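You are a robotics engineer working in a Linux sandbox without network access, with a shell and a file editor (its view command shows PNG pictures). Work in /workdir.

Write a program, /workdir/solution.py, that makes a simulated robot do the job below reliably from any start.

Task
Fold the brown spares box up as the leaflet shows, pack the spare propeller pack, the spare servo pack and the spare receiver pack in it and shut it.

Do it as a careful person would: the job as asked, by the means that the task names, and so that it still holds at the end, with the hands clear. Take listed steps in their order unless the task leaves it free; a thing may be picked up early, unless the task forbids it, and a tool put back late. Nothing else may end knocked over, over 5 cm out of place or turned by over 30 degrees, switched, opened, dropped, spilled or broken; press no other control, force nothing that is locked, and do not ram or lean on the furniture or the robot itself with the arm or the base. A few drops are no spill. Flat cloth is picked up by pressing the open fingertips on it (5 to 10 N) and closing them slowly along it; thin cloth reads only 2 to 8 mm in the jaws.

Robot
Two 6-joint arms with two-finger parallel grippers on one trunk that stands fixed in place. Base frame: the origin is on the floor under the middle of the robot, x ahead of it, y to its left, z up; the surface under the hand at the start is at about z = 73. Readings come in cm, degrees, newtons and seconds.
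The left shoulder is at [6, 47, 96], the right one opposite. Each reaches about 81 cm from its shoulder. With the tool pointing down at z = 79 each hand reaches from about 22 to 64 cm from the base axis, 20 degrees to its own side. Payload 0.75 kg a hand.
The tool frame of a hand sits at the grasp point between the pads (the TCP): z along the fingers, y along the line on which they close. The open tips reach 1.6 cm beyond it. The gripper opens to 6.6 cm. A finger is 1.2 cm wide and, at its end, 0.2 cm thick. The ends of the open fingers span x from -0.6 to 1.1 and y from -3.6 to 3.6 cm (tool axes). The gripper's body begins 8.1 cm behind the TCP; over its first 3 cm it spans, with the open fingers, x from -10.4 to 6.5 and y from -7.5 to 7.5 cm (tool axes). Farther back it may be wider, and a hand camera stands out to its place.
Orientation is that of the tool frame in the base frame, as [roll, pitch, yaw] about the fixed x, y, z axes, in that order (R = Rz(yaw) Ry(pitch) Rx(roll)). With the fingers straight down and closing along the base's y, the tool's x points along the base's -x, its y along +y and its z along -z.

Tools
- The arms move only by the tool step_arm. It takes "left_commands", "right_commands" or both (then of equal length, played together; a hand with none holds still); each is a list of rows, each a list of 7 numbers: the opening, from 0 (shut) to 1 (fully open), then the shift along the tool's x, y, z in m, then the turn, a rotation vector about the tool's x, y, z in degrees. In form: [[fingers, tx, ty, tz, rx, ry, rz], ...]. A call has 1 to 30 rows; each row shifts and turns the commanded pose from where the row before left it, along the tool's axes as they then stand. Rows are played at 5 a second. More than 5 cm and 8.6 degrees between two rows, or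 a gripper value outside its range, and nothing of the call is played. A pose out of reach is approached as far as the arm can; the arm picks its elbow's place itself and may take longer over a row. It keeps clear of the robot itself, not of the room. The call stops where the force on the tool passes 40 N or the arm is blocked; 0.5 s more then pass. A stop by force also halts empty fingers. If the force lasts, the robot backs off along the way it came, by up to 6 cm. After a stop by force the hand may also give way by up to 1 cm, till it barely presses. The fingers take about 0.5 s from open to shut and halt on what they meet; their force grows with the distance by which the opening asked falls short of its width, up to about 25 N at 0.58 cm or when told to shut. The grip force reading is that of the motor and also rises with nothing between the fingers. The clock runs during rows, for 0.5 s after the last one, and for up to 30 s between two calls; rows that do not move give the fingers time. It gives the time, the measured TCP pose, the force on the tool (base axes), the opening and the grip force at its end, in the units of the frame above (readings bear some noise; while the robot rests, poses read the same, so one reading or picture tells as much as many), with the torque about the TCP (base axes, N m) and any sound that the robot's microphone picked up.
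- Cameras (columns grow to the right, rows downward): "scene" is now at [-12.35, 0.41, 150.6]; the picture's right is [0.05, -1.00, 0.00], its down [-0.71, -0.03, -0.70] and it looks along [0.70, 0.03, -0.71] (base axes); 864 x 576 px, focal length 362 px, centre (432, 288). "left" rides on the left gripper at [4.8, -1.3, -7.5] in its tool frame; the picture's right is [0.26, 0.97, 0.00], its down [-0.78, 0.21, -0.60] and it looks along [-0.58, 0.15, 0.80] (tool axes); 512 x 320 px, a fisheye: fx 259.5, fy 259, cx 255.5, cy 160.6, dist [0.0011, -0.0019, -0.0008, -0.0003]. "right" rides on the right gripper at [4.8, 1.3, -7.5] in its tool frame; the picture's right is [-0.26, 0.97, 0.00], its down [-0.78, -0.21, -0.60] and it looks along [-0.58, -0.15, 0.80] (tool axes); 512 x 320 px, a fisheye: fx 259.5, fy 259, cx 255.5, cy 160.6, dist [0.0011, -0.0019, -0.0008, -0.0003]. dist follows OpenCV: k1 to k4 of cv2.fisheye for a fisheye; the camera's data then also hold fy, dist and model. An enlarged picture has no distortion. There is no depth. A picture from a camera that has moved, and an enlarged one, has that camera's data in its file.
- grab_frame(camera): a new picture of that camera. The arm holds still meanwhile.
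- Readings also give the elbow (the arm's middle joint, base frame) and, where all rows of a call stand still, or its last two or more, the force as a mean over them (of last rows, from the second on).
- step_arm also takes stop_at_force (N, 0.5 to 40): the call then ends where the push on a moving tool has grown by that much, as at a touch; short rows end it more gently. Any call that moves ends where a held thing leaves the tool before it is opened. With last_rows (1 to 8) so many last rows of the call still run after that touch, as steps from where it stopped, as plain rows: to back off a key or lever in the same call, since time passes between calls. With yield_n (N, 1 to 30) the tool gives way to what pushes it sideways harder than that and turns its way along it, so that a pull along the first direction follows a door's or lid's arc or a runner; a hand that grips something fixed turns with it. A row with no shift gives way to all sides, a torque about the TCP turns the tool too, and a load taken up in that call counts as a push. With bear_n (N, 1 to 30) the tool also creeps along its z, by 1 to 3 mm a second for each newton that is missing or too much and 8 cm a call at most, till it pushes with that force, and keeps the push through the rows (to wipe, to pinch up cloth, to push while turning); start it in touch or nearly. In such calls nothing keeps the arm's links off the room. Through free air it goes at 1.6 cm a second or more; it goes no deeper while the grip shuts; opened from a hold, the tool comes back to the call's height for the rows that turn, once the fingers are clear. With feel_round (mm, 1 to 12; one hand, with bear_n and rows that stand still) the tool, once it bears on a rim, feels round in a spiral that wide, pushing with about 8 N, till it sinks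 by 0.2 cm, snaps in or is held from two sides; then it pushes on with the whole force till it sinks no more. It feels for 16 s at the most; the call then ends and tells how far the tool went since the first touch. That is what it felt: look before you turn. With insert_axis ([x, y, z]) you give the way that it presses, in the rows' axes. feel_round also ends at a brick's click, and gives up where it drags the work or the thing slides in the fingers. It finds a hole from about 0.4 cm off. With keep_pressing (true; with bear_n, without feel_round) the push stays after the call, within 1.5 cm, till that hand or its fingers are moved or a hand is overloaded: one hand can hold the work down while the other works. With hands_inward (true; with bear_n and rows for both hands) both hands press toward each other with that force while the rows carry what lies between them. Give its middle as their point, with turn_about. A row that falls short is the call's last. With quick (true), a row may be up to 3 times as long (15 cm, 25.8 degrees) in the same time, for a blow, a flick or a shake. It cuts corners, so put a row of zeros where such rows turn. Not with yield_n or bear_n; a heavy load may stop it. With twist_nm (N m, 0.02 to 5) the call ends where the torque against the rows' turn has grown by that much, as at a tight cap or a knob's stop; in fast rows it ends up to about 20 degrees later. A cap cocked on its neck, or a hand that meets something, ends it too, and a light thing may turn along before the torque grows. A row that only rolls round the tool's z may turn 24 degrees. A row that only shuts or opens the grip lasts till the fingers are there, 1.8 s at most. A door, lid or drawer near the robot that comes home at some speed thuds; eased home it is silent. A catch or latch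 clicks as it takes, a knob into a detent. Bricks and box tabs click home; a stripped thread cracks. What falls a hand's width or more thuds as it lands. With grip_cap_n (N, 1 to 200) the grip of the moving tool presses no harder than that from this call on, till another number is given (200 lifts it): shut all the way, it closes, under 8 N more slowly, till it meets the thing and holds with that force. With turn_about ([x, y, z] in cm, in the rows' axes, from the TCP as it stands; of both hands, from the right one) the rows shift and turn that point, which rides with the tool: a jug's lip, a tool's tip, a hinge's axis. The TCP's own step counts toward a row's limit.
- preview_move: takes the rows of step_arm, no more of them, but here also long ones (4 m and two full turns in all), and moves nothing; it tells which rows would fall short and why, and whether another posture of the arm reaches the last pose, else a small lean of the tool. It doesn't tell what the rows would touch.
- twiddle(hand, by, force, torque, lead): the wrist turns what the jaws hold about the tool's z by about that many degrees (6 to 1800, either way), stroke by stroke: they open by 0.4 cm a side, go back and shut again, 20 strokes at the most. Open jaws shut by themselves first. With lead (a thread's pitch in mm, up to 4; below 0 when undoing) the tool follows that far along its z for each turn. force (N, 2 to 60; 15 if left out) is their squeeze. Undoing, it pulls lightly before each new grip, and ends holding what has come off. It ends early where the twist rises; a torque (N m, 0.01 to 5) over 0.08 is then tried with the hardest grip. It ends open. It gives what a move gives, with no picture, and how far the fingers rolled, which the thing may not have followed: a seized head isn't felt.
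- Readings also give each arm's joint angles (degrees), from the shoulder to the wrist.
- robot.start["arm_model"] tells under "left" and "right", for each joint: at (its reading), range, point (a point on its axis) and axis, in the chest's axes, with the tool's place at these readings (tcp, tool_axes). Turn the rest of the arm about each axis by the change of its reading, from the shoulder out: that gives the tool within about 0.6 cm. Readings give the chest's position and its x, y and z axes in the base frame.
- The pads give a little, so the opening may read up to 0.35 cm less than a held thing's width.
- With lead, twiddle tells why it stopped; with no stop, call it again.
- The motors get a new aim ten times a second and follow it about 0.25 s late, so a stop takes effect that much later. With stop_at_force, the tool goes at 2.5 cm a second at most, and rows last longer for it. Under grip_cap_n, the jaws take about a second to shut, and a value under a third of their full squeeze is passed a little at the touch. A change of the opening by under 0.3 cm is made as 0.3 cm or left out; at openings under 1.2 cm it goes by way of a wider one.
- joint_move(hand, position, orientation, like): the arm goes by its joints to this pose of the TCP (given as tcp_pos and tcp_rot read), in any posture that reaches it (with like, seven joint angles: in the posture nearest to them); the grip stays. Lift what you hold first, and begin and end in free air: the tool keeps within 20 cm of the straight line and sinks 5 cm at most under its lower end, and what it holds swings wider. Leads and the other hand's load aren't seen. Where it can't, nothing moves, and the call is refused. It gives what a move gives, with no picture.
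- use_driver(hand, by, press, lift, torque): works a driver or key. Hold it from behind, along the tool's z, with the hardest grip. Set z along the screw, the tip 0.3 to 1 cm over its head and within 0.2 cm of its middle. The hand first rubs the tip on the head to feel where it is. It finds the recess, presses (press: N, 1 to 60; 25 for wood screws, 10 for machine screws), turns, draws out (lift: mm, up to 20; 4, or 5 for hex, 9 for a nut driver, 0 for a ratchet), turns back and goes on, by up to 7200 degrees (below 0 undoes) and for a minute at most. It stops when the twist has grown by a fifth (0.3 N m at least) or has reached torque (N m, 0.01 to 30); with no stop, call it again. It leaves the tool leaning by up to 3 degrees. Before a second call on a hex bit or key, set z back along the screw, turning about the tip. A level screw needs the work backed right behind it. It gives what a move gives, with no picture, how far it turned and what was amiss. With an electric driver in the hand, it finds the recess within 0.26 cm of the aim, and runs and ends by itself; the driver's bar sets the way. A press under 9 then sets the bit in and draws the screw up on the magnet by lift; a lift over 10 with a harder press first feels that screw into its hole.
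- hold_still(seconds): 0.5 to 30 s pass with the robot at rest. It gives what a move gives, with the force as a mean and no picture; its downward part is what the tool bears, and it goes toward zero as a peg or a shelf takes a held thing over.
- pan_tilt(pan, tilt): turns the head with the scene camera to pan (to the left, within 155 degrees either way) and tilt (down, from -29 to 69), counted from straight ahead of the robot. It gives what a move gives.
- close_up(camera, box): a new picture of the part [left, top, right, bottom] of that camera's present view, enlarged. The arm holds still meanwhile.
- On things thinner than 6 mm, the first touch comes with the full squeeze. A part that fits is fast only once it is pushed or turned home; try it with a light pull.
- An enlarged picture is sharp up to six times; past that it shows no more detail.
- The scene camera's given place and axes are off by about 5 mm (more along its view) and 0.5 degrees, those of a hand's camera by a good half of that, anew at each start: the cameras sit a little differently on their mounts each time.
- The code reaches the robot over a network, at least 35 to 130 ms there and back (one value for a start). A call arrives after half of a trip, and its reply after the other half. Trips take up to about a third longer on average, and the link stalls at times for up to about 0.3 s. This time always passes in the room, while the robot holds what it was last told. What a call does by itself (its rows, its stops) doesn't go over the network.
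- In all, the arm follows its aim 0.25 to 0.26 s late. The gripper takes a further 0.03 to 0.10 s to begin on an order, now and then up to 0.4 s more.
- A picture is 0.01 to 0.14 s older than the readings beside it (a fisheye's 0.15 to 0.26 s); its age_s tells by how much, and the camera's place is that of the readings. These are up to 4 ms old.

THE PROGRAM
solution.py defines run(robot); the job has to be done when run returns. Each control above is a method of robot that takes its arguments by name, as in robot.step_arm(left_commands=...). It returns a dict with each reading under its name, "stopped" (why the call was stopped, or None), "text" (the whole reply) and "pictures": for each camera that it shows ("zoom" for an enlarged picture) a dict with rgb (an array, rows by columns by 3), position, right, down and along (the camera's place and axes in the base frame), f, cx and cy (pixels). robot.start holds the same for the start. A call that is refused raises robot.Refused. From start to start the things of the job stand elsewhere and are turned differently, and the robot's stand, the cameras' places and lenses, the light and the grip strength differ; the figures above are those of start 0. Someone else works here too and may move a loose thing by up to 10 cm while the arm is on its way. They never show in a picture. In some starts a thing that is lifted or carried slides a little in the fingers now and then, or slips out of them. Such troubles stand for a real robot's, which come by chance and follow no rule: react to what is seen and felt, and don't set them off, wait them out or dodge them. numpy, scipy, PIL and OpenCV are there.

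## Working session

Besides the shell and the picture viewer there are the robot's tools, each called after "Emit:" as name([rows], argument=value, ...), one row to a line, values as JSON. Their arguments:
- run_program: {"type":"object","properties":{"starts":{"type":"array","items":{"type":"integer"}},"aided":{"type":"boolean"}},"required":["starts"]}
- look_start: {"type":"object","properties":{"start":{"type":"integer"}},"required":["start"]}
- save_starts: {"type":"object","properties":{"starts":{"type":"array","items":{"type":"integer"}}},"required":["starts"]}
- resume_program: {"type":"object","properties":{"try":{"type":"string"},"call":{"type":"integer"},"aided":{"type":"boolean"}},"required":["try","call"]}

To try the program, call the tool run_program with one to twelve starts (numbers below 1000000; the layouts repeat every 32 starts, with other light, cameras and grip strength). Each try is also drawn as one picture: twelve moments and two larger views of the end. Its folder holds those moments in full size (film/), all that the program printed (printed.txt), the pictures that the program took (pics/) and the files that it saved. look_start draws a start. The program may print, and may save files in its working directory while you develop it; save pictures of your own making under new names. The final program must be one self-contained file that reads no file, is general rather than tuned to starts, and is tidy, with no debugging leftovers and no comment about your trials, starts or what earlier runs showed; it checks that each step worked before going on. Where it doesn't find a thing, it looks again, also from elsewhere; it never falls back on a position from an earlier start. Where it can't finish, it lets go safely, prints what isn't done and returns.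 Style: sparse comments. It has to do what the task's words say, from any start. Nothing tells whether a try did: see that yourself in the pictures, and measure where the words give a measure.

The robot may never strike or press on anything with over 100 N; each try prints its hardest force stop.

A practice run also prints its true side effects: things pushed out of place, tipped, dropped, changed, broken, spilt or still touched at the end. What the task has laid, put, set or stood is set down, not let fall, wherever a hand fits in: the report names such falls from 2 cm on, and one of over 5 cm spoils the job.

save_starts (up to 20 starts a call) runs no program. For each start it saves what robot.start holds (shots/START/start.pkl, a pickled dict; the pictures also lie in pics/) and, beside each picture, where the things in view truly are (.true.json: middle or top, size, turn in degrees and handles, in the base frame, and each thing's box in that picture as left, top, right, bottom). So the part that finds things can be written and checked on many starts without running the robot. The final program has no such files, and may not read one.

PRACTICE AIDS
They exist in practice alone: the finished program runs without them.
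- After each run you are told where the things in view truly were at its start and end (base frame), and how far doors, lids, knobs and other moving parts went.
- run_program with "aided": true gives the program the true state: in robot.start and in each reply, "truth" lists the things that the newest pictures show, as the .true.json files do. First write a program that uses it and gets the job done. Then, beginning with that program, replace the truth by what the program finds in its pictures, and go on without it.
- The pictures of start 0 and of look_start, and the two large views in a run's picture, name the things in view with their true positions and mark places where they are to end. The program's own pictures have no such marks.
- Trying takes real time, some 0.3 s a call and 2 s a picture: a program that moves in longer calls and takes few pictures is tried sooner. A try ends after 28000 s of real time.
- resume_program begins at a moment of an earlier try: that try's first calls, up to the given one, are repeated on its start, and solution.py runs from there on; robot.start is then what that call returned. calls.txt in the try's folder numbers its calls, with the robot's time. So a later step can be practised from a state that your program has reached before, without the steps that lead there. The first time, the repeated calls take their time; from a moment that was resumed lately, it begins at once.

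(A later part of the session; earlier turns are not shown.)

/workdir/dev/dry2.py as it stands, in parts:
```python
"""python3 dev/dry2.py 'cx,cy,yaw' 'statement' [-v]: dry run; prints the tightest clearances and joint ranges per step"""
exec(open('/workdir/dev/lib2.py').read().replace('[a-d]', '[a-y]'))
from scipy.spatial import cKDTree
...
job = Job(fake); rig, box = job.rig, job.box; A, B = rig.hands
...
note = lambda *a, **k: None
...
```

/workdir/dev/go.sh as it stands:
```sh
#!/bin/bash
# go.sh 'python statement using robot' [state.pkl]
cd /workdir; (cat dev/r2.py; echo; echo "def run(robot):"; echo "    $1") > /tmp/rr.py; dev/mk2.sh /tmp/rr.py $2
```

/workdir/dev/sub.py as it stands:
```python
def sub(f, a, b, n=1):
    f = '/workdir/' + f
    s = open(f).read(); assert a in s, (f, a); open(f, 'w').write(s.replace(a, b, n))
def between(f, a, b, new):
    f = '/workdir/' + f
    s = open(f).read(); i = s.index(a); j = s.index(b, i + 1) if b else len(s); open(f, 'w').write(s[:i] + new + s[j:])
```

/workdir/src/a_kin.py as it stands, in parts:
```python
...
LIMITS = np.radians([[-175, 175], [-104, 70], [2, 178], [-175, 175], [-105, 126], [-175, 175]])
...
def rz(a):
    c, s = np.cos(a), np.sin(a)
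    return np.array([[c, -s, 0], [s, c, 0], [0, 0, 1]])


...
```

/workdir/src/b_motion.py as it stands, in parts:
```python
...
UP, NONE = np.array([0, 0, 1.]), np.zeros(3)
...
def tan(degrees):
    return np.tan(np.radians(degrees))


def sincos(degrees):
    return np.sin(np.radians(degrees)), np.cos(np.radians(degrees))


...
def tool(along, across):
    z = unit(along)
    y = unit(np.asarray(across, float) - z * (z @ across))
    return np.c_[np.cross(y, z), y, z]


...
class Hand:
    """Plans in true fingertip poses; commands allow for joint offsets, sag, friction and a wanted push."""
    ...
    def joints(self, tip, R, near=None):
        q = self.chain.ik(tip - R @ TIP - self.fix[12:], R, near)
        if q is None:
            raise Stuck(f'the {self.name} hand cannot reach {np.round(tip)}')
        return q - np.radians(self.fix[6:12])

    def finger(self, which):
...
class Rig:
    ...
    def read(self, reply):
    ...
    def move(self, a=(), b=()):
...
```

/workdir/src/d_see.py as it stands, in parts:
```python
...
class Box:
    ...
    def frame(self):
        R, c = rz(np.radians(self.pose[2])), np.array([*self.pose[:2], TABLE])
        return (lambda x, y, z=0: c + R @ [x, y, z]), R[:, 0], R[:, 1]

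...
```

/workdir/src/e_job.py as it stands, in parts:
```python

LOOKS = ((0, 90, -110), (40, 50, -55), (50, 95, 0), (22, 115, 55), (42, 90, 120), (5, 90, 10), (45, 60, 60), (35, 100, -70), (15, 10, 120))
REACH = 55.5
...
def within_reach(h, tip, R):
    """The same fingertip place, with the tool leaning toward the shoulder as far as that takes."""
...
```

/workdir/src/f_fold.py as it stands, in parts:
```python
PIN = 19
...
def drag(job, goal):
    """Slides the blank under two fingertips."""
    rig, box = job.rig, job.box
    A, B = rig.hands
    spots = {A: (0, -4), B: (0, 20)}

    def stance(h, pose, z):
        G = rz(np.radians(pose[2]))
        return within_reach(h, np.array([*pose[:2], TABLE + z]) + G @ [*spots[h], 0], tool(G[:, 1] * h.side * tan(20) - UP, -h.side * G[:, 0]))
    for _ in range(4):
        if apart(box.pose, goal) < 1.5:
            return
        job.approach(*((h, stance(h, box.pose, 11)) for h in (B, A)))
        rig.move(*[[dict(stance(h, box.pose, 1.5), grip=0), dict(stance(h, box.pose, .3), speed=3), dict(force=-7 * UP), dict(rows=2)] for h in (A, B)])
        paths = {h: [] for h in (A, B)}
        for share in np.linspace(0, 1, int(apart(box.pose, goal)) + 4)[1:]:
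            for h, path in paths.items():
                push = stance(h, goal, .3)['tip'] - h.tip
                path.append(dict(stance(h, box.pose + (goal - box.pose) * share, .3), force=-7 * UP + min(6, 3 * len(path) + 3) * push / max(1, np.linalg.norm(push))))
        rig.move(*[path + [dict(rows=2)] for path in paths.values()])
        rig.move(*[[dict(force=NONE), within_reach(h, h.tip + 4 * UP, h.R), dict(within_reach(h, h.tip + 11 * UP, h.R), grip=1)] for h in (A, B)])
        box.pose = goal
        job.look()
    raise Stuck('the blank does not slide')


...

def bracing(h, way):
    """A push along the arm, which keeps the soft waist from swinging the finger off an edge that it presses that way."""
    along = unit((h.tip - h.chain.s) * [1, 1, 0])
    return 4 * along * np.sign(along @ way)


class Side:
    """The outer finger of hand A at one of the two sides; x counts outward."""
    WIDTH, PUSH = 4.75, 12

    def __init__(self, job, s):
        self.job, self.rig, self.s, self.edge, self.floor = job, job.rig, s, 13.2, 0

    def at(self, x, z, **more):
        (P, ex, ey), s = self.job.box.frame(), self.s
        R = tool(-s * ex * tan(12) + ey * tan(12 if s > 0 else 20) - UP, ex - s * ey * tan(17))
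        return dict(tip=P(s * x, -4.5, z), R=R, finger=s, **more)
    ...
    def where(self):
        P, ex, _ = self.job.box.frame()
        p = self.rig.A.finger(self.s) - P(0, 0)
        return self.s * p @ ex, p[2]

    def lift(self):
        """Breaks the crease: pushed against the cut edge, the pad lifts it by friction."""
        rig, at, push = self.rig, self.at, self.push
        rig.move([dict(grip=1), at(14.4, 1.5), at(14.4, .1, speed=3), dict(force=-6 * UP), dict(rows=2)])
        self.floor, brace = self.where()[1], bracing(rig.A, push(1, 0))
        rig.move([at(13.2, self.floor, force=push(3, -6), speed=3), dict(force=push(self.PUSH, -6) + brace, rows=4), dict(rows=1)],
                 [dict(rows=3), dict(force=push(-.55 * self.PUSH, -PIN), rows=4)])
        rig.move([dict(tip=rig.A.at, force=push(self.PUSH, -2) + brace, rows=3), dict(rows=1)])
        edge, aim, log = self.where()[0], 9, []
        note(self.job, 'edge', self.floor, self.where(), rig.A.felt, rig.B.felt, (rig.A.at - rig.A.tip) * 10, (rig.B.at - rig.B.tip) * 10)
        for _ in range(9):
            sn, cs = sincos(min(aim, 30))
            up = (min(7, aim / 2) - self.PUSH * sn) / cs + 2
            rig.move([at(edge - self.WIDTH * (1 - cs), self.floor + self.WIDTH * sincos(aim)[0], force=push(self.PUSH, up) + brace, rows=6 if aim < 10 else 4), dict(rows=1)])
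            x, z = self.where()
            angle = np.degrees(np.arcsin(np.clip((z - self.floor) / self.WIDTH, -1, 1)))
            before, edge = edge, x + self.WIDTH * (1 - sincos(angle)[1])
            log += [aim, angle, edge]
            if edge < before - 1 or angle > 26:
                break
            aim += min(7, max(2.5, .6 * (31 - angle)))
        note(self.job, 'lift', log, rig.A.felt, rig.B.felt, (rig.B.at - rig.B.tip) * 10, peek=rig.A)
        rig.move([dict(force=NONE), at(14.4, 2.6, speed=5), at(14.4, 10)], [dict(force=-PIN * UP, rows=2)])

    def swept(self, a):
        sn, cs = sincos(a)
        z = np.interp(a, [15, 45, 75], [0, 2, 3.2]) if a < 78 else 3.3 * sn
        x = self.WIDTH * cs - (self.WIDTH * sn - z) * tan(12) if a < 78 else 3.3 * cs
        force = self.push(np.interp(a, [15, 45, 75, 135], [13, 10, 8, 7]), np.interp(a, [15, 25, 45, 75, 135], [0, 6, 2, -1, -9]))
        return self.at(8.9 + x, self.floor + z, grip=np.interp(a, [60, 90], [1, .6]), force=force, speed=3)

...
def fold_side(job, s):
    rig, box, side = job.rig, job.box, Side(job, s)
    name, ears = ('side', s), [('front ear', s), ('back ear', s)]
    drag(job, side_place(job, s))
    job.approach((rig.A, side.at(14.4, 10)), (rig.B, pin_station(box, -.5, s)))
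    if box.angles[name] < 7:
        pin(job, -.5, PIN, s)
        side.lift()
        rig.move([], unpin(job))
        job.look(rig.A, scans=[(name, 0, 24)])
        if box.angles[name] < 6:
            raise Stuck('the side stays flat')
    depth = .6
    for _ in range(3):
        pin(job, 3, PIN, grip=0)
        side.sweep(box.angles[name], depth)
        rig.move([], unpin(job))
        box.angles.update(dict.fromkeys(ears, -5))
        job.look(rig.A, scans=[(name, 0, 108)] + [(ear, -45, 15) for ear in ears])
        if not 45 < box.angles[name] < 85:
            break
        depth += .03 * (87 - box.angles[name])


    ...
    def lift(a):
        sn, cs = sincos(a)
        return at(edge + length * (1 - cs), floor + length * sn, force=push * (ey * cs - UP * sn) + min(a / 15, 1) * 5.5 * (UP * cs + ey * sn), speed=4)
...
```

```bash
cd /workdir; head -30 runs/068_start6/printed.txt
```

```text
 76 look 43.0,7.4,164 e[-0.1 0.3 0.4] q0.96 
 80 look 43.9,3.3,177 e[-0 0.3 0.1] q0.96 
[32 7 78] [33 7 2.2] exp [-2.3 8 6] felt [0.3 -0.1 2.1] q4 24/25 | [41 2 72] [43 4 0.8] exp [-9 -10 22] felt [-0.7 -0.7 18] q4 34/34 | 
[32 7 77] [32 7 1.3] exp [-2.2 9 8] felt [-0.3 1.4 2.1] q4 24/23 | [41 2 72] [43 4 0.8] exp [-9 -10 22] felt [-1.4 -0.8 18] q4 34/34 | 
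[32 7 76] [32 7 0.8] exp [-5 11 11] felt [-3.4 6 8] q4 23/23 | [41 2 72] [43 4 0.8] exp [-9 -10 22] felt [-0.6 -1.2 17] q4 34/34 | 
[32 7 75] [32 7 0.8] exp [-3.3 8 14] felt [-3.2 5 11] q4 23/23 | [41 2 72] [43 4 0.8] exp [-9 -10 22] felt [-1.1 -1.4 18] q4 34/34 | 
[32 7 75] [32 7 0.8] exp [-3.3 8 14] felt [-2.1 4.6 11] q4 23/23 | [41 2 72] [43 4 0.8] exp [-9 -10 22] felt [-0.7 -0.7 18] q4 34/34 | 

[34 7 76] [32 7 0.8] exp [-16 19 20] felt [-12 11 19] q4 25/24 | [41 2 72] [43 4 0.8] exp [-8 -10 21] felt [-0.1 0.7 18] q4 34/34 | 
[35 7 76] [33 7 0.8] exp [-17 14 21] felt [-17 11 21] q4 25/24 | [40 2.3 72] [43 4 0.9] exp [-0.7 -3.6 21] felt [-0.4 -1.3 19] q4 34/35 | 
[36 8 77] [34 7 0.8] exp [-13 6 13] felt [-15 7 10] q4 24/23 | [39 3 72] [43 4 0.9] exp [6 -0 22] felt [3 -5 21] q4 34/35 | 
[37 8 77] [34 7 0.8] exp [-17 6 13] felt [-18 7 10] q4 24/23 | [38 3.3 72] [43 4 0.9] exp [8 -0.2 22] felt [3.1 -6 22] q4 34/35 | 

[37 8 77] [34 7 0.8] exp [-8 -9 8] felt [-16 3.4 12] q4 24/22 | [38 3.3 72] [43 4 0.9] exp [8 -0.2 22] felt [4.8 -4.4 21] q4 34/35 | 
[37 8 77] [34 7 0.8] exp [-9 -5 5] felt [-15 2.1 9] q4 24/22 | [38 3.3 72] [43 4 0.9] exp [8 -0.2 22] felt [3.6 -6 22] q4 34/35 | 

 108 edge 0.01 [13.2 0] [-15 2.1 9] [3.6 -6 22] [-0 -0.2 0.2] [0.6 -0.3 -0.1] 
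[38 7 79] [34 7 0.9] exp [-9 -4.4 -10] felt [-12 -1 -5] q4 24/23 | [38 3.3 72] [43 4 0.9] exp [8 -0.2 22] felt [2.6 -6 22] q4 34/35 | 
[38 7 80] [34 7 1.2] exp [-11 5 -10] felt [-14 2 -6] q4 24/23 | [38 3.3 72] [43 4 0.9] exp [8 -0.2 22] felt [5 -5 20] q4 34/35 | 
[38 7 80] [34 7 1.5] exp [-16 7 -13] felt [-14 3.4 -5] q4 24/23 | [38 3.3 72] [43 3.9 0.9] exp [10 1.5 22] felt [7 -3.5 19] q4 34/35 | 
[38 7 80] [34 7 1.5] exp [-17 7 -13] felt [-14 4.4 -5] q4 24/23 | [38 3.3 72] [43 3.9 0.9] exp [10 1.2 22] felt [7 -2.6 19] q4 34/35 | 

[38 7 81] [34 7 1.8] exp [-20 10 -14] felt [-15 5 -6] q4 25/24 | [38 3.3 72] [43 3.9 0.9] exp [10 1.2 22] felt [6 -3.3 20] q4 34/35 | 
[38 7 81] [34 7 2] exp [-18 9 -14] felt [-16 5 -6] q4 26/24 | [38 3.3 72] [43 3.9 0.9] exp [10 1.2 22] felt [7 -3.1 20] q4 34/35 | 
[38 7 81] [34 7 2] exp [-18 9 -14] felt [-16 4.8 -7] q4 26/24 | [38 3.3 72] [43 3.9 0.9] exp [10 1.2 22] felt [7 -3.5 20] q4 34/35 | 

[39 7 81] [34 7 2.2] exp [-17 7 -15] felt [-16 6 -6] q4 26/25 | [38 3.3 72] [43 3.9 0.8] exp [11 2 21] felt [6 -3.1 20] q4 34/35 | 
[39 7 81] [34 7 2.5] exp [-19 9 -13] felt [-18 6 -4.3] q4 26/25 | [38 3.3 72] [43 3.9 0.8] exp [11 2 21] felt [8 -2.9 20] q4 34/35 | 
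[39 7 81] [34 7 2.5] exp [-18 8 -13] felt [-17 6 -4.7] q4 26/25 | [38 3.3 72] [43 3.9 0.8] exp [11 2 21] felt [8 -3 20] q4 34/35 | 
```

```bash
cd /workdir; python3 - <<'E'
exec(open('/workdir/dev/lib2.py').read().replace('[a-d]', '[a-y]'))
for side in (1,-1):
  h=Hand(side,'x')
  for ax in (37,40):
    for ay in (5,16):
      aim=np.array([ax,ay*side,73.]); out=[]
      for lean, heading, roll in LOOKS:
        R = tool(tan(lean) * rz(-np.radians(heading) * h.side)[:, 0] - UP, [0, 1, 0])
        try:
            R = R @ rz(np.radians(roll) * h.side - h.joints(aim - 16 * R[:, 2], R)[5])
            w=within_reach(h, aim + R @ [3, 0, -16], R); q=h.joints(w['tip'],w['R'])
            m=np.minimum(q-LIMITS[:,0],LIMITS[:,1]-q); out.append(f'{m.argmin()}:{np.degrees(m.min()):.0f}')
        except Stuck as e: out.append('X')
      print(side,ax,ay,out)
E
```

```text
1 37 5 ['1:31', '3:14', '1:50', '1:44', '5:48', '1:44', '3:16', '1:50', '1:43']
1 37 16 ['1:48', '2:32', '2:50', '1:54', '5:49', '1:58', '2:21', '1:56', '5:51']
1 40 5 ['1:32', '3:3', '1:46', '1:40', '1:47', '1:40', '3:31', '1:46', '1:40']
1 40 16 ['1:44', '2:36', '1:50', '1:50', '5:49', '1:54', '2:26', '1:52', '5:51']
-1 37 5 ['1:31', '3:14', '1:50', '1:44', '5:48', '1:44', '3:16', '1:50', '1:43']
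-1 37 16 ['1:48', '2:32', '2:50', '1:54', '5:49', '1:58', '2:21', '1:56', '5:51']
-1 40 5 ['1:32', '3:3', '1:46', '1:40', '1:47', '1:40', '3:31', '1:46', '1:40']
-1 40 16 ['1:44', '2:36', '1:50', '1:50', '5:49', '1:54', '2:26', '1:52', '5:51']
```

```bash
cd /workdir; python3 - <<'E'
exec(open('/workdir/dev/sub.py').read())
sub('src/e_job.py',"(40, 50, -55)","(28, 50, -55)")
sub('src/e_job.py',"(45, 60, 60)","(45, 78, 60)")
sub('src/b_motion.py','''        return q - np.radians(self.fix[6:12])
''','''        return q - np.radians(self.fix[6:12])
''')
f='src/f_fold.py'
s=open(f).read()
a=s.index("    def lift(self):"); b=s.index("    def swept(self, a):")
new='''    def lift(self):
        """Breaks the crease: pushed square against the cut edge, the pad lifts it by friction."""
        rig, at, push, A = self.rig, self.at, self.push, self.rig.A
        ey = self.job.box.frame()[2]
        rig.move([dict(grip=1), at(14.4, 1.5), at(14.4, .1, speed=3), dict(force=-6 * UP), dict(rows=2)])
        self.floor, level = self.where()[1], push(self.PUSH, 0)
        rig.move([at(13.2, self.floor, force=push(3, -6), speed=3), dict(force=level - 6 * UP, rows=4), dict(rows=1)],
                 [dict(rows=3), dict(force=push(-.55 * self.PUSH, -PIN), rows=4)])
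        rig.move([dict(tip=A.at, force=level - UP, rows=3), dict(rows=1)])
        edge, start = self.where()[0], A.at
        note(self.job, 'edge', self.floor, self.where(), A.felt, rig.B.felt)
        for aim in (3, 7, 11, 15, 19, 23, 26, 29, 32):
            sn, cs = sincos(aim)
            up = (min(7, aim / 2) - self.PUSH * sn) / cs + 3
            rig.move([dict(tip=start + push(self.WIDTH * (1 - cs), self.WIDTH * sn), force=level + up * UP, rows=3), dict(rows=1)])
            x, z = self.where()
            angle = np.degrees(np.arcsin(np.clip((z - self.floor) / self.WIDTH, -1, 1)))
            note(self.job, ' ', aim, angle, x + self.WIDTH * (1 - sincos(angle)[1]) - edge, (A.at - start) @ ey, [-A.felt @ push(1, 0), -A.felt @ ey, -A.felt[2]], rig.B.felt)
            if x + self.WIDTH * (1 - sincos(angle)[1]) < edge - 1.2 or angle > 22:
                break
            level += .4 * (push(self.PUSH, 0) + .5 * ey + A.felt) * [1, 1, 0]
        note(self.job, 'lift', peek=A)
        rig.move([dict(force=NONE), at(14.4, 2.6, speed=5), at(14.4, 10)], [dict(force=-PIN * UP, rows=2)])

'''
s=s[:a]+new+s[b:]
s=s.replace("WIDTH, PUSH = 4.75, 12","WIDTH, PUSH = 4.75, 16")
a=s.index("def bracing"); b=s.index("class Side:")
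s=s[:a]+s[b:]
s=s.replace("if box.angles[name] < 7:","if box.angles[name] < 4:").replace("if box.angles[name] < 6:","if box.angles[name] < 3:")
open(f,'w').write(s)
E
for p in 43,8,180 36,-8,160 50,16,200; do python3 dev/dry2.py $p 'job.calibrate()' | tail -2; done
dev/go.sh 'steps_from(prepare(robot), 0)'
```

```text
job.calibrate() | j:part 2.9
job.calibrate() | j:hands 0.3 j:part -1.2
job.calibrate() | j:part 3.5
```

Emit:
run_program(starts=[1,17,28,6], aided=true)

```text
start 1: the program ran to its end; ended at 234 s after 165 calls; force stops 0; side effects: none; picture: runs/069_start1/film.png
truly, at the start (base frame, cm): brown spares box middle [43.8, 7.8, 73.1], turned -174.0 degrees; spare propeller pack middle [42.7, -34.8, 73.9], turned -165.0 degrees; brown spares box inside top [43.8, 7.6, 73.3], turned -174.0 degrees; spare servo pack middle [37.0, 32.9, 74.0], turned 39.0 degrees; spare receiver pack middle [47.3, 41.4, 74.0], turned 45.0 degrees; brown spares box inner wall middle [42.1, 24.6, 73.1], turned to 0.0 degrees (shut 90.0, open 0.0); brown spares box wall top middle [42.4, 22.0, 73.1], turned to -0.0 degrees (shut 90.0, open 0.0); brown spares box front wall middle [42.6, 19.3, 73.1], turned to -0.0 degrees (shut 90.0, open 0.0); brown spares box left front ear middle [53.6, 20.6, 73.1], turned to -0.0 degrees (shut 90.0, open 0.0); brown spares box right front ear middle [31.7, 18.4, 73.1], turned to -0.0 degrees (shut 90.0, open 0.0); brown spares box right back ear middle [34.0, -4.7, 73.1], turned to 0.0 degrees (shut 90.0, open 0.0); brown spares box left side middle [54.8, 8.9, 73.1], turned to 0.0 degrees (shut 90.0, open 0.0); brown spares box right side middle [32.8, 6.7, 73.1], turned to 0.0 degrees (shut 90.0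, open 0.0); brown spares box right lid wing middle [36.1, -15.9, 73.1], turned to 0.0 degrees (shut 90.0, open 0.0); brown spares box back wall middle [44.9, -3.7, 73.1], turned to -0.0 degrees (shut 90.0, open 0.0); brown spares box lid middle [46.0, -14.6, 73.1], turned to 0.0 degrees (shut 90.0, open 0.0)
truly, at the end (base frame, cm): brown spares box middle [37.1, 2.6, 73.1], turned -180.0 degrees; spare propeller pack middle [49.9, -37.1, 73.9], turned -165.0 degrees; brown spares box inside top [37.1, 2.4, 73.3], turned -180.0 degrees; spare servo pack middle [37.0, 32.9, 74.0], turned 39.0 degrees; spare receiver pack middle [47.3, 41.4, 74.0], turned 45.0 degrees; brown spares box left side middle [48.2, 2.7, 73.2], turned to 2.0 degrees (shut 90.0, open 0.0); brown spares box back wall middle [37.2, -8.9, 73.2], turned to 0.0 degrees (shut 90.0, open 0.0); brown spares box left front ear middle [48.1, 14.4, 73.2], turned to 0.0 degrees (shut 90.0, open 0.0); brown spares box right side middle [26.7, 2.5, 74.7], turned to 42.2 degrees (shut 90.0, open 0.0); brown spares box right back ear middle [26.8, -9.0, 74.7], turned to 0.2 degrees (shut 90.0, open 0.0); brown spares box left back ear middle [48.2, -8.8, 73.2], turned to 0.2 degrees (shut 90.0, open 0.0); brown spares box front wall middle [37.1, 14.1, 73.2], turned to 0.2 degrees (shut 90.0, open 0.0); brown spares box wall top middle [37.0, 16.8, 73.2], turned to -0.0 degrees (shut 90.0, open 0.0); brown spares box lid middle [37.3, -19.9, 73.2], turned to -0.0 degrees (shut 90.0, open 0.0); brown spares box inner wall middle [37.0, 19.5, 73.2], turned to -0.0 degrees (shut 90.0, open 0.0); brown spares box left lid wing middle [47.3, -20.2, 73.2], turned to 0.2 degrees (shut 90.0, open 0.0)
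truly, parts that move: brown spares box inner wall turns from 90 (shut) to 0 (open) degrees: 0 at the start, 0 to 0 on the way, -0 at the end; brown spares box wall top turns from 90 (shut) to 0 (open) degrees: -0 at the start, -0 to -0 on the way, -0 at the end; brown spares box front wall turns from 90 (shut) to 0 (open) degrees: -0 at the start, -0 to 0.3 on the way, 0.2 at the end; brown spares box left front ear turns from 90 (shut) to 0 (open) degrees: -0 at the start, -0 to -0 on the way, 0 at the end; brown spares box right front ear turns from 90 (shut) to 0 (open) degrees: -0 at the start, -0 to -0 on the way, 0 at the end; brown spares box right back ear turns from 90 (shut) to 0 (open) degrees: 0 at the start, 0 to 0.2 on the way, 0.2 at the end; brown spares box left side turns from 90 (shut) to 0 (open) degrees: 0 at the start, 0 to 14.6 on the way, 2 at the end; brown spares box right side turns from 90 (shut) to 0 (open) degrees: 0 at the start, 0 to 78.5 on the way, 42.2 at the end
 8 look 44.9,7.3,185 e[1.1 -0.5 -0.6] q0.96 
 67 look 43.9,7.8,186 e[0.1 0 -0.4] q0.95 
cal True [-0.8 0.6 -0.4 3.3 0.5 0.6] [0.1 -0.2 -0.2 -0.8 1.1 2.4]
table 23.5 46.5 -42.5 61.0 ['[37 33 39]', '[48 42 47]', '[43 -35 15]']
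 77 grip propeller 3.81 [-0.5 0.2 1.6] 
 79 set 3.81 [-5 -1.1 6] [-0.3 -0 -0.1] 
== parked @83
 92 look 43.3,6.1,182 e[0.1 -0 -0] q0.94 
 102 edge -0.02 [13.1 0] [-16 -2.6 6] [8 -4.5 24] 
 103   3 2.59 -0.15 -0.11 [12.3 -3.8 5] [10 -1.7 22] 
 104   7 8.12 -0.16 -0.13 [17.4 -0 5.9] [10 -2.7 22] 
 105   11 11.28 -0.18 -0.15 [17.5 1.1 6.8] [10 -2.3 23] 
 106   15 15.10 -0.17 -0.14 [18.6 3.7 6.1] [10 -1.6 22] 
 107   19 16.74 -0.20 -0.11 [15.3 0.2 5.8] [10 -1.7 22] 
 108   23 24.92 -0.19 -0.13 [17 2.7 3.7] [9 -1.7 21] 
 109 lift rs=24
 113 look 43.6,6.1,181 e[0.1 0 0.1] q0.96 rs=7
 123 pressed 7.74 1.36 [7.7 1.4] 0 [] [-14 4.1 5] rs=78
 127 look 44.6,6.0,177 e[0.1 -0 -0.3] q0.94 rs=43(-2) rfe=0 rbe=0
== 0 fold_side @127
 136 look 38.3,3.0,178 e[0 0 -0.5] q0.96 rbe=0(+3)
 145 look 37.0,2.3,180 e[-0 0 -0.3] q0.95 
 155 edge 0.00 [13.2 0.1] [19 -0.9 -1.8] [-12 -3 21] 
 156   3 5.59 -0.01 0.00 [20.4 -1.2 4.7] [-12 -3.2 20] 
 157   7 11.93 -0.00 0.01 [18.8 -2 5.1] [-12 -3.8 20] 
 158   11 15.08 0.01 0.01 [19.1 -1.5 6] [-12 -3.6 21] 
 159   15 21.57 -4.31 3.77 [6.6 -6.4 4.3] [-10 -1.3 19] 
 160 lift 
 164 look 37.2,2.6,180 e[0.1 0 0.3] q0.95 ls=2(-2)
STUCK fold_side the side stays flat

start 17: the program ran to its end; ended at 240 s after 170 calls; force stops 0; side effects: none; picture: runs/069_start17/film.png
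truly, at the start (base frame, cm): brown spares box middle [34.9, -1.7, 73.1], turned -172.0 degrees; spare propeller pack middle [54.8, -49.2, 73.9], turned -14.0 degrees; brown spares box inside top [34.9, -1.9, 73.3], turned -172.0 degrees; spare servo pack middle [27.7, 23.3, 74.0], turned -120.0 degrees; spare receiver pack middle [50.0, 26.5, 74.0], turned -169.0 degrees; brown spares box back wall middle [36.4, -13.1, 73.1], turned to -0.0 degrees (shut 90.0, open 0.0); brown spares box right back ear middle [25.5, -14.5, 73.1], turned to 0.0 degrees (shut 90.0, open 0.0); brown spares box lid middle [37.8, -24.0, 73.1], turned to 0.0 degrees (shut 90.0, open 0.0); brown spares box right lid wing middle [27.9, -25.7, 73.1], turned to 0.0 degrees (shut 90.0, open 0.0); brown spares box right side middle [23.9, -3.2, 73.1], turned to 0.0 degrees (shut 90.0, open 0.0); brown spares box left back ear middle [47.3, -11.6, 73.1], turned to 0.0 degrees (shut 90.0, open 0.0); brown spares box wall top middle [33.0, 12.4, 73.1], turned to -0.0 degrees (shut 90.0, open 0.0); brown spares box front wall middle [33.3, 9.7, 73.1], turned to -0.0 degrees (shut 90.0, open 0.0); brown spares box inner wall middle [32.6, 15.0, 73.1], turned to 0.0 degrees (shut 90.0, open 0.0); brown spares box left lid wing middle [47.8, -23.0, 73.1], turned to 0.0 degrees (shut 90.0, open 0.0); brown spares box left side middle [45.8, -0.3, 73.1], turned to 0.0 degrees (shut 90.0, open 0.0)
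truly, at the end (base frame, cm): brown spares box middle [38.3, 2.6, 73.1], turned 177.0 degrees; spare propeller pack middle [54.8, -49.2, 73.9], turned -14.0 degrees; brown spares box inside top [38.3, 2.4, 73.3], turned 177.0 degrees; spare servo pack middle [28.3, 27.1, 74.0], turned 0.0 degrees; spare receiver pack middle [50.0, 26.5, 74.0], turned -169.0 degrees; brown spares box lid middle [37.2, -19.9, 73.1], turned to 0.0 degrees (shut 90.0, open 0.0); brown spares box right side middle [27.9, 3.1, 74.7], turned to 41.1 degrees (shut 90.0, open 0.0); brown spares box front wall middle [38.9, 14.1, 73.2], turned to 0.1 degrees (shut 90.0, open 0.0); brown spares box back wall middle [37.7, -8.9, 73.1], turned to -0.0 degrees (shut 90.0, open 0.0); brown spares box right front ear middle [28.5, 14.9, 74.7], turned to 0.0 degrees (shut 90.0, open 0.0); brown spares box right lid wing middle [27.1, -19.7, 73.2], turned to 0.4 degrees (shut 90.0, open 0.0); brown spares box wall top middle [39.0, 16.8, 73.2], turned to -0.0 degrees (shut 90.0, open 0.0); brown spares box left lid wing middle [47.2, -20.7, 73.2], turned to 0.4 degrees (shut 90.0, open 0.0); brown spares box right back ear middle [27.3, -8.3, 74.7], turned to 0.1 degrees (shut 90.0, open 0.0); brown spares box lid flap middle [36.6, -30.4, 73.2], turned to 0.3 degrees (shut 90.0, open 0.0); brown spares box inner wall middle [39.2, 19.4, 73.2], turned to -0.0 degrees (shut 90.0, open 0.0)
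truly, parts that move: brown spares box back wall turns from 90 (shut) to 0 (open) degrees: -0 at the start, -0 to 0.2 on the way, -0 at the end; brown spares box right back ear turns from 90 (shut) to 0 (open) degrees: 0 at the start, 0 to 0.1 on the way, 0.1 at the end; brown spares box lid turns from 90 (shut) to 0 (open) degrees: 0 at the start, -0.2 to 0 on the way, 0 at the end; brown spares box right lid wing turns from 90 (shut) to 0 (open) degrees: 0 at the start, 0 to 0.4 on the way, 0.4 at the end; brown spares box right side turns from 90 (shut) to 0 (open) degrees: 0 at the start, 0 to 77 on the way, 41.1 at the end; brown spares box left back ear turns from 90 (shut) to 0 (open) degrees: 0 at the start, 0 to 0.1 on the way, 0.1 at the end; brown spares box wall top turns from 90 (shut) to 0 (open) degrees: -0 at the start, -0 to -0 on the way, -0 at the end; brown spares box front wall turns from 90 (shut) to 0 (open) degrees: -0 at the start, -0 to 0.3 on the way, 0.1 at the end
 7 look 36.0,-2.3,187 e[1.1 -0.6 -1] q0.82 
 66 look 34.7,-1.8,188 e[-0.2 -0.1 -0.1] q0.82 
cal True [0.7 0.1 -0.1 -0.8 1.8 1.5] [0.2 0.2 0.2 -1.3 0.2 -0.8]
table 23.5 31.5 -57.5 62.5 ['[27 23 62]', '[50 27 12]', '[55 -49 167]']
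 76 grip servo 4.30 [0.6 0.3 5] 
 78 set 4.30 [-1.6 -0.9 10] [-0 0.1 0.1] 
== parked @81
 90 look 42.6,2.4,183 e[-0.2 -0 0.5] q0.95 
 99 look 43.6,3.0,181 e[-0.2 -0 -0] q0.94 
 109 edge 0.08 [13.2 0.1] [-15 -4 0.9] [8 -1.6 19] 
 110   3 2.53 -0.27 -0.19 [12.6 -6.2 5.4] [11 -0.9 18] 
 111   7 8.57 -0.71 -0.37 [13.9 -1.4 5.4] [11 -1.5 17] 
 112   11 12.42 -0.84 -0.39 [14.5 1.2 6] [10 -1.5 18] 
 113   15 17.88 -0.89 -0.40 [17.8 5.3 4.5] [10 -2.1 18] 
 114   19 25.01 -0.96 -0.42 [16.9 3.4 2.1] [10 -0.5 17] 
 115 lift rs=25
 119 look 44.4,3.0,178 e[-0.2 -0 0.3] q0.96 rs=7(+2)
 129 pressed 7.46 1.46 [7.5 1.5] 0 [] [-12 4.9 4.8] rs=77
 133 look 45.7,2.6,173 e[-0.2 -0 0.7] q0.96 rs=41 rfe=0 rbe=0
== 0 fold_side @133
 142 look 38.8,2.5,176 e[-0.2 -0 -0.1] q0.96 
 147 look 38.8,2.5,176 e[-0.2 -0 -0.1] q0.97 rbe=0(+3)
 151 look 38.5,2.5,176 e[-0.2 -0 0.4] q0.96 
STUCK fold_side the blank does not slide

start 28: the program ran to its end; ended at 315 s after 210 calls; force stops 0; side effects: spares box back is still touched; picture: runs/069_start28/film.png
truly, at the start (base frame, cm): brown spares box middle [43.6, -8.4, 73.1], turned 4.0 degrees; spare propeller pack middle [41.6, -42.0, 73.9], turned 112.0 degrees; brown spares box inside top [43.5, -8.3, 73.3], turned 4.0 degrees; spare servo pack middle [43.3, 33.5, 74.0], turned -15.0 degrees; spare receiver pack middle [29.5, 31.4, 74.0], turned 178.0 degrees; brown spares box lid middle [41.8, 14.0, 73.1], turned to 0.0 degrees (shut 90.0, open 0.0); brown spares box left lid wing middle [31.8, 13.6, 73.1], turned to 0.0 degrees (shut 90.0, open 0.0); brown spares box lid flap middle [41.0, 24.5, 73.1], turned to 0.0 degrees (shut 90.0, open 0.0); brown spares box back wall middle [42.7, 3.1, 73.1], turned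 to -0.0 degrees (shut 90.0, open 0.0); brown spares box right lid wing middle [51.8, 15.1, 73.1], turned to 0.0 degrees (shut 90.0, open 0.0); brown spares box left back ear middle [31.7, 2.2, 73.1], turned to 0.0 degrees (shut 90.0, open 0.0); brown spares box right back ear middle [53.6, 3.8, 73.1], turned to 0.0 degrees (shut 90.0, open 0.0); brown spares box left side middle [32.6, -9.3, 73.1], turned to 0.0 degrees (shut 90.0, open 0.0); brown spares box left front ear middle [33.5, -21.0, 73.1], turned to -0.0 degrees (shut 90.0, open 0.0); brown spares box front wall middle [44.4, -19.9, 73.1], turned to -0.0 degrees (shut 90.0, open 0.0); brown spares box wall top middle [44.7, -22.6, 73.1], turned to -0.0 degrees (shut 90.0, open 0.0)
truly, at the end (base frame, cm): brown spares box middle [37.5, -3.3, 73.1], turned 0.0 degrees; spare propeller pack middle [41.6, -42.0, 73.9], turned 112.0 degrees; brown spares box inside top [37.5, -3.2, 73.3], turned 0.0 degrees; spare receiver pack middle [47.8, 35.0, 74.0], turned -180.0 degrees; brown spares box back wall middle [37.6, 8.2, 73.1], turned to -0.0 degrees (shut 90.0, open 0.0); brown spares box left front ear middle [27.1, -15.1, 74.7], turned to 0.0 degrees (shut 90.0, open 0.0); brown spares box wall top middle [37.5, -17.6, 73.2], turned to -0.0 degrees (shut 90.0, open 0.0); brown spares box front wall middle [37.5, -14.9, 73.2], turned to 0.1 degrees (shut 90.0, open 0.0); brown spares box inner wall middle [37.5, -20.2, 73.2], turned to -0.0 degrees (shut 90.0, open 0.0); brown spares box left back ear middle [27.2, 8.2, 74.7], turned to 0.1 degrees (shut 90.0, open 0.0); brown spares box lid middle [37.6, 19.2, 73.1], turned to 0.0 degrees (shut 90.0, open 0.0); brown spares box right back ear middle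 [47.7, 7.7, 75.5], turned to -32.8 degrees (shut 90.0, open 0.0); brown spares box left side middle [27.1, -3.3, 74.7], turned to 42.0 degrees (shut 90.0, open 0.0); brown spares box left lid wing middle [27.6, 19.5, 73.2], turned to 0.3 degrees (shut 90.0, open 0.0); brown spares box right lid wing middle [47.7, 19.5, 73.2], turned to 0.4 degrees (shut 90.0, open 0.0); brown spares box right side middle [46.2, -3.4, 75.5], turned to 90.1 degrees (shut 90.0, open 0.0)
truly, parts that move: brown spares box lid turns from 90 (shut) to 0 (open) degrees: 0 at the start, -0.3 to 0 on the way, 0 at the end; brown spares box left lid wing turns from 90 (shut) to 0 (open) degrees: 0 at the start, 0 to 0.3 on the way, 0.3 at the end; brown spares box lid flap turns from 90 (shut) to 0 (open) degrees: 0 at the start, 0 to 0.4 on the way, 0.4 at the end; brown spares box back wall turns from 90 (shut) to 0 (open) degrees: -0 at the start, -0 to 0.3 on the way, -0 at the end; brown spares box right lid wing turns from 90 (shut) to 0 (open) degrees: 0 at the start, 0 to 0.4 on the way, 0.4 at the end; brown spares box left back ear turns from 90 (shut) to 0 (open) degrees: 0 at the start, 0 to 0.2 on the way, 0.1 at the end; brown spares box right back ear turns from 90 (shut) to 0 (open) degrees: 0 at the start, -52.4 to 0.1 on the way, -32.8 at the end; brown spares box left side turns from 90 (shut) to 0 (open) degrees: 0 at the start, 0 to 78.1 on the way, 42 at the end
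 7 look 44.9,8.3,175 e[1.3 -0.1 -0.7] q0.96 
 66 look 43.8,8.2,176 e[0.2 -0.2 -0.4] q0.97 
cal True [0.7 0.4 -0.3 -1.3 0.1 0.2] [0.5 0.3 -0.2 -2.6 0.3 0.2]
table 23.5 52.0 -37.0 64.0 ['[44 -34 14]', '[30 -31 182]', '[42 42 67]']
 76 grip servo 4.29 [0.1 0.2 1.5] 
 78 set 4.29 [-3.4 -1.2 5] [-0.1 -0.2 -0] 
 88 grip receiver 4.29 [-0.8 -0.1 3.1] 
 90 set 4.29 [-0.2 -0.1 2.7] [-0.1 -0.1 -0.1] 
== parked @94
 103 look 43.8,5.9,179 e[0.3 -0.2 0.2] q0.96 
 113 edge 0.19 [13.3 0.2] [-16 -3 0.4] [10 -0.9 21] 
 114   3 2.12 -0.09 -0.11 [13.5 -4.8 5.3] [12 -0.7 20] 
 115   7 7.17 -0.22 -0.15 [14.3 -0.5 5.5] [11 -1 19] 
 116   11 10.48 -0.32 -0.18 [16.5 2.4 6.4] [10 -1.6 18] 
 117   15 15.34 -0.45 -0.21 [16 1.5 5] [11 -1.6 20] 
 118   19 19.20 -0.58 -0.25 [17.6 2.2 4.7] [11 -1.7 20] 
 119   23 25.91 -0.59 -0.23 [16 1.7 2.2] [10 -1.8 19] 
 120 lift rs=26
 124 look 44.5,5.9,177 e[0.4 -0.2 0.4] q0.95 rs=8
 134 pressed 7.68 1.46 [7.7 1.5] 0 [] [-14 5 5] rs=78
 138 look 45.6,5.6,173 e[0.3 -0.2 -0.3] q0.93 rs=42(-2) rfe=0 rbe=0
== 0 fold_side @138
 147 look 39.0,2.8,176 e[0.3 -0.2 0.3] q0.96 
 156 look 37.5,2.5,178 e[0.2 -0.2 -0] q0.96 
 166 edge 0.18 [13.3 0.4] [12 4.8 0.9] [-14 -3.1 21] 
 167   3 10.98 0.04 -0.02 [19.9 -2.1 3.6] [-14 -2.3 21] 
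 168   7 13.35 0.04 -0.02 [14.2 1.3 4.4] [-13 -3.7 22] 
 169   11 20.18 0.06 -0.00 [17.1 1.3 4.6] [-14 -3.6 21] 
 170   15 24.57 -4.47 3.89 [7.1 -5.4 1.8] [-10 -0.6 18] 
 171 lift ls=4
 175 look 37.9,2.6,178 e[0.3 -0.2 0.3] q0.96 ls=4
 196 pressed 6.31 2.47 [5.7 1.8] 11 [0.4 0.4 0.7] [6 -2.8 14] ls=154 lfe=-52 lbe=-52
 200 look 37.7,3.0,180 e[0.3 -0.2 0.1] q0.92 ls=90 lfe=-33 lbe=-33(-2)
== 1 fold_side @200
 208 look 37.8,3.1,180 e[0.3 -0.2 0.2] q0.91 rfe=0
STUCK fold_front_ear the front ear is not in the jaws

start 6: the program ran to its end; ended at 211 s after 161 calls; force stops 0; side effects: none; picture: runs/069_start6/film.png
truly, at the start (base frame, cm): brown spares box middle [43.1, 7.1, 73.1], turned 164.0 degrees; spare propeller pack middle [47.2, -44.8, 73.9], turned -28.0 degrees; brown spares box inside top [43.1, 6.9, 73.3], turned 164.0 degrees; spare servo pack middle [66.7, 30.4, 74.0], turned 92.0 degrees; spare receiver pack middle [45.7, 32.5, 74.0], turned 8.0 degrees; brown spares box lid middle [37.0, -14.6, 73.1], turned to 0.0 degrees (shut 90.0, open 0.0); brown spares box inner wall middle [47.7, 23.3, 73.1], turned to 0.0 degrees (shut 90.0, open 0.0); brown spares box wall top middle [47.0, 20.8, 73.1], turned to -0.0 degrees (shut 90.0, open 0.0); brown spares box right front ear middle [35.8, 21.4, 73.1], turned to -0.0 degrees (shut 90.0, open 0.0); brown spares box left lid wing middle [46.6, -17.6, 73.1], turned to 0.0 degrees (shut 90.0, open 0.0); brown spares box front wall middle [46.3, 18.2, 73.1], turned to -0.0 degrees (shut 90.0, open 0.0); brown spares box back wall middle [40.0, -4.0, 73.1], turned to -0.0 degrees (shut 90.0, open 0.0); brown spares box lid flap middle [34.1, -24.7, 73.1], turned to 0.0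 degrees (shut 90.0, open 0.0); brown spares box right lid wing middle [27.3, -12.2, 73.1], turned to 0.0 degrees (shut 90.0, open 0.0); brown spares box left back ear middle [50.6, -7.0, 73.1], turned to 0.0 degrees (shut 90.0, open 0.0); brown spares box right back ear middle [29.4, -1.0, 73.1], turned to 0.0 degrees (shut 90.0, open 0.0)
truly, at the end (base frame, cm): brown spares box middle [38.4, 2.5, 73.1], turned 176.0 degrees; spare propeller pack middle [47.2, -44.8, 73.9], turned -28.0 degrees; brown spares box inside top [38.4, 2.3, 73.3], turned 176.0 degrees; spare servo pack middle [66.7, 30.4, 74.0], turned 92.0 degrees; spare receiver pack middle [45.7, 32.5, 74.0], turned 8.0 degrees; brown spares box lid middle [36.8, -20.0, 73.1], turned to 0.0 degrees (shut 90.0, open 0.0); brown spares box right side middle [28.0, 3.2, 74.7], turned to 41.7 degrees (shut 90.0, open 0.0); brown spares box front wall middle [39.2, 14.0, 73.2], turned to 0.1 degrees (shut 90.0, open 0.0); brown spares box back wall middle [37.6, -9.0, 73.1], turned to -0.0 degrees (shut 90.0, open 0.0); brown spares box right lid wing middle [26.8, -19.6, 73.2], turned to 0.3 degrees (shut 90.0, open 0.0); brown spares box right front ear middle [28.8, 14.9, 74.7], turned to 0.0 degrees (shut 90.0, open 0.0); brown spares box left lid wing middle [46.8, -21.0, 73.2], turned to 0.5 degrees (shut 90.0, open 0.0); brown spares box wall top middle [39.4, 16.7, 73.2], turned to 0.0 degrees (shut 90.0, open 0.0); brown spares box lid flap middle [36.1, -30.5, 73.2], turned to 0.4 degrees (shut 90.0, open 0.0); brown spares box right back ear middle [27.2, -8.2, 74.7], turned to 0.4 degrees (shut 90.0, open 0.0); brown spares box inner wall middle [39.6, 19.3, 73.2], turned to -0.0 degrees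 (shut 90.0, open 0.0)
truly, parts that move: brown spares box lid turns from 90 (shut) to 0 (open) degrees: 0 at the start, -0.2 to 0.1 on the way, 0 at the end; brown spares box inner wall turns from 90 (shut) to 0 (open) degrees: 0 at the start, 0 to 0 on the way, -0 at the end; brown spares box wall top turns from 90 (shut) to 0 (open) degrees: -0 at the start, -0 to -0 on the way, 0 at the end; brown spares box right front ear turns from 90 (shut) to 0 (open) degrees: -0 at the start, -0 to -0 on the way, 0 at the end; brown spares box left lid wing turns from 90 (shut) to 0 (open) degrees: 0 at the start, 0 to 0.5 on the way, 0.5 at the end; brown spares box front wall turns from 90 (shut) to 0 (open) degrees: -0 at the start, -0 to 0.4 on the way, 0.1 at the end; brown spares box back wall turns from 90 (shut) to 0 (open) degrees: -0 at the start, -0 to 0.2 on the way, -0 at the end; brown spares box lid flap turns from 90 (shut) to 0 (open) degrees: 0 at the start, 0 to 0.4 on the way, 0.4 at the end
 8 look 44.0,6.6,164 e[0.9 -0.5 0.4] q0.96 
 67 look 43.0,7.4,164 e[-0.1 0.3 0.4] q0.96 
cal True [0.3 0.1 0.2 1.3 1.5 -1.7] [-0.3 -0.4 0.1 2.1 -0.8 1.3]
table 28.0 36.5 -52.0 63.5 ['[67 31 93]', '[45 33 188]', '[47 -44 153]']
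== parked @71
 80 look 44.0,3.2,177 e[-0 0.3 -0] q0.96 
 99 edge 0.07 [13.3 0.1] [-15 -3.3 1.7] [9 -1.9 19] 
 100   3 3.95 -0.69 -0.50 [11.7 -1.9 5.6] [10 -0.7 17] 
 101   7 7.09 -0.76 -0.52 [15.2 -0.3 4.9] [10 -1 18] 
 102   11 9.95 -0.79 -0.53 [15.7 2.1 6.1] [10 -1.1 18] 
 103   15 15.43 -0.97 -0.57 [14.1 1.6 4.3] [12 -2.5 17] 
 104   19 21.18 -1.16 -0.64 [17.7 4.5 4.4] [10 -1.9 18] 
 105   23 28.01 -1.25 -0.67 [16.5 1.7 2.1] [11 -1.3 18] 
 106 lift rs=28
 110 look 44.9,3.2,175 e[0 0.3 0.7] q0.95 rs=8
 120 pressed 7.67 1.25 [7.7 1.3] 0 [] [-13 5 4.7] rs=78
 124 look 46.2,2.9,169 e[-0 0.3 0.1] q0.96 rs=42(-2) rfe=0 rbe=0
== 0 fold_side @124
 133 look 39.1,2.6,174 e[-0.1 0.3 0.1] q0.96 
 138 look 39.2,2.6,174 e[-0 0.3 0] q0.97 rbe=0(+3)
 142 look 38.9,2.7,175 e[-0.1 0.2 0.8] q0.96 rbe=0
 160 look 38.3,2.7,176 e[-0.1 0.2 0.4] q0.94 rbe=0(+3)
STUCK fold_side the blank does not slide
```

```bash
cd /workdir; python3 - <<'E'
exec(open('/workdir/dev/sub.py').read())
f='src/f_fold.py'
sub(f,'''        rig.move(*[path + [dict(rows=2)] for path in paths.values()])
''','''        rig.move(*[path + [dict(rows=2)] for path in paths.values()])
        note(job, 'drag', (A.at - A.tip) * 10, A.felt, (B.at - B.tip) * 10, B.felt)
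''')
E
dev/go.sh 'job = resume(robot, BLOB); drag(job, FAR_SIDE)' runs/069_start6/state_124.pkl; cat dev/tray.py | head -80
```

```text
def tan(d):
    return np.tan(np.radians(d))


def sincos(d):
    return np.sin(np.radians(d)), np.cos(np.radians(d))


def frame():
    P, Rb = true_box()
    return P, Rb[:, 0], Rb[:, 1]


def drag(rig, goal, yaw):
    A, B = rig.A, rig.B
    P, Rb = true_box()
    G = rz(np.radians(yaw))
    spots = {A: (0, -4), B: (0, 20)}
    for h, s in ((B, -1), (A, 1)):
        rig.jump(h, P(*spots[h], 10), tool(G[:, 1] * s * tan(20) - UP, G[:, 0]))
    rig.move(*[[dict(tip=P(*spots[h], 1.5), grip=0), dict(tip=P(*spots[h], .3), speed=3), dict(force=-7 * UP), dict(rows=2)] for h in (A, B)])
    n = int(np.linalg.norm(P(0, 0)[:2] - goal) + abs(wrap(np.radians(yaw) - np.arctan2(Rb[1, 0], Rb[0, 0]))) * 20) + 2
    to = {h: np.array([*goal, 73.3]) + G @ [*spots[h], 0] for h in (A, B)}
    rig.move(*[[dict(tip=to[h], force=-7 * UP + 6 * unit(to[h] - h.tip), rows=1 + n), dict(rows=2)] for h in (A, B)])
    rig.move(*[[dict(force=0 * UP), dict(tip=h.tip + 10 * UP)] for h in (A, B)])
    snap(rig, 'dragged')


PIN = 19


def side(rig, s):
    A, B = rig.A, rig.B
    P, ex, ey = frame()
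    out = ex * s
    RB = tool(-ey * .9 - UP, ex)
    RA = tool(-out * tan(12) + ey * tan(12 if s > 0 else 20) - UP, ex - s * ey * tan(13))
    y, L, H = -4.5, 4.75, 17

    def at(x, z, **more):
        return dict(tip=P(s * x, y, z), finger=s, **more)

    def where():
        p = A.finger(s) - P(0, 0)
        return p @ out, p[2]

    def state(label):
        hsnap(rig, A, f'{label} F={A.felt.round().tolist()} x={where()[0]:.2f} z={where()[1] - za:.2f}')
    rig.jump(A, P(14.8 * s, y, 10), RA, s)
    rig.jump(B, P(s, -.5, 8), RB)
    rig.move([dict(grip=1), at(14.8, 1.5), at(14.8, .2, speed=3), dict(force=-6 * UP), dict(rows=2)],
             [dict(tip=P(s, -.5, 1.5), grip=0), dict(tip=P(s, -.5, .5), speed=3), dict(force=-6 * UP), dict(rows=2)])
    za = where()[1]
    rig.move([at(13.2, za, force=-7 * UP, speed=3), dict(force=-H * out - 6 * UP, rows=5), dict(rows=2)], [dict(tip=B.at, force=-PIN * UP, rows=3), dict(force=-PIN * UP + 0.65 * H * out, rows=5)])
    print('pin', B.felt)
    x0 = where()[0]

    def arc(a):
        sn, cs = sincos(min(a, 30))
        return at(x0 - L * (1 - cs), za + L * sincos(a)[0], force=-H * out + UP * min(a / 12, 1) * ((7 - H * sn) / cs + 4), speed=3)
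    aim = 25
    rig.move([arc(a) for a in (0, 6, 12, 18, aim)] + [dict(rows=1)])
    for _ in range(5):
        angle = np.degrees(np.arcsin(np.clip((where()[1] - za) / L, -1, 1)))
        if angle > 28:
            break
        aim += max(3, 0.7 * (31 - angle))
        rig.move([arc(aim), dict(rows=1)])
    rig.move([dict(force=0 * UP), at(14.6, 2.4, speed=5), at(14.4, za, speed=4), dict(force=-5 * UP)],
             [dict(force=-PIN * UP, rows=6), dict(force=0 * UP), dict(tip=P(s, -.5, 1.5)), dict(tip=P(0, 3, 1.5)), dict(tip=P(0, 3, .5), speed=4), dict(force=-PIN * UP)])

    def arc2(a):
        sn, cs = sincos(a)
        r = np.interp(a, [75, 135], [3.3, 3.3])
        z = np.interp(a, [15, 45, 75], [0, 2.0, 3.2]) if a < 78 else r * sn
        x = L * cs - (L * sn - z) * tan(12) if a < 78 else r * cs
        push = -out * np.interp(a, [15, 45, 75, 135], [13, 10, 8, 7]) + UP * np.interp(a, [15, 25, 45, 75, 135], [0, 6, 2, -1, -9])
        return at(x0 + .5 - L + x, za + z, grip=np.interp(a, [60, 90], [1, .6]), force=push, speed=3)
```

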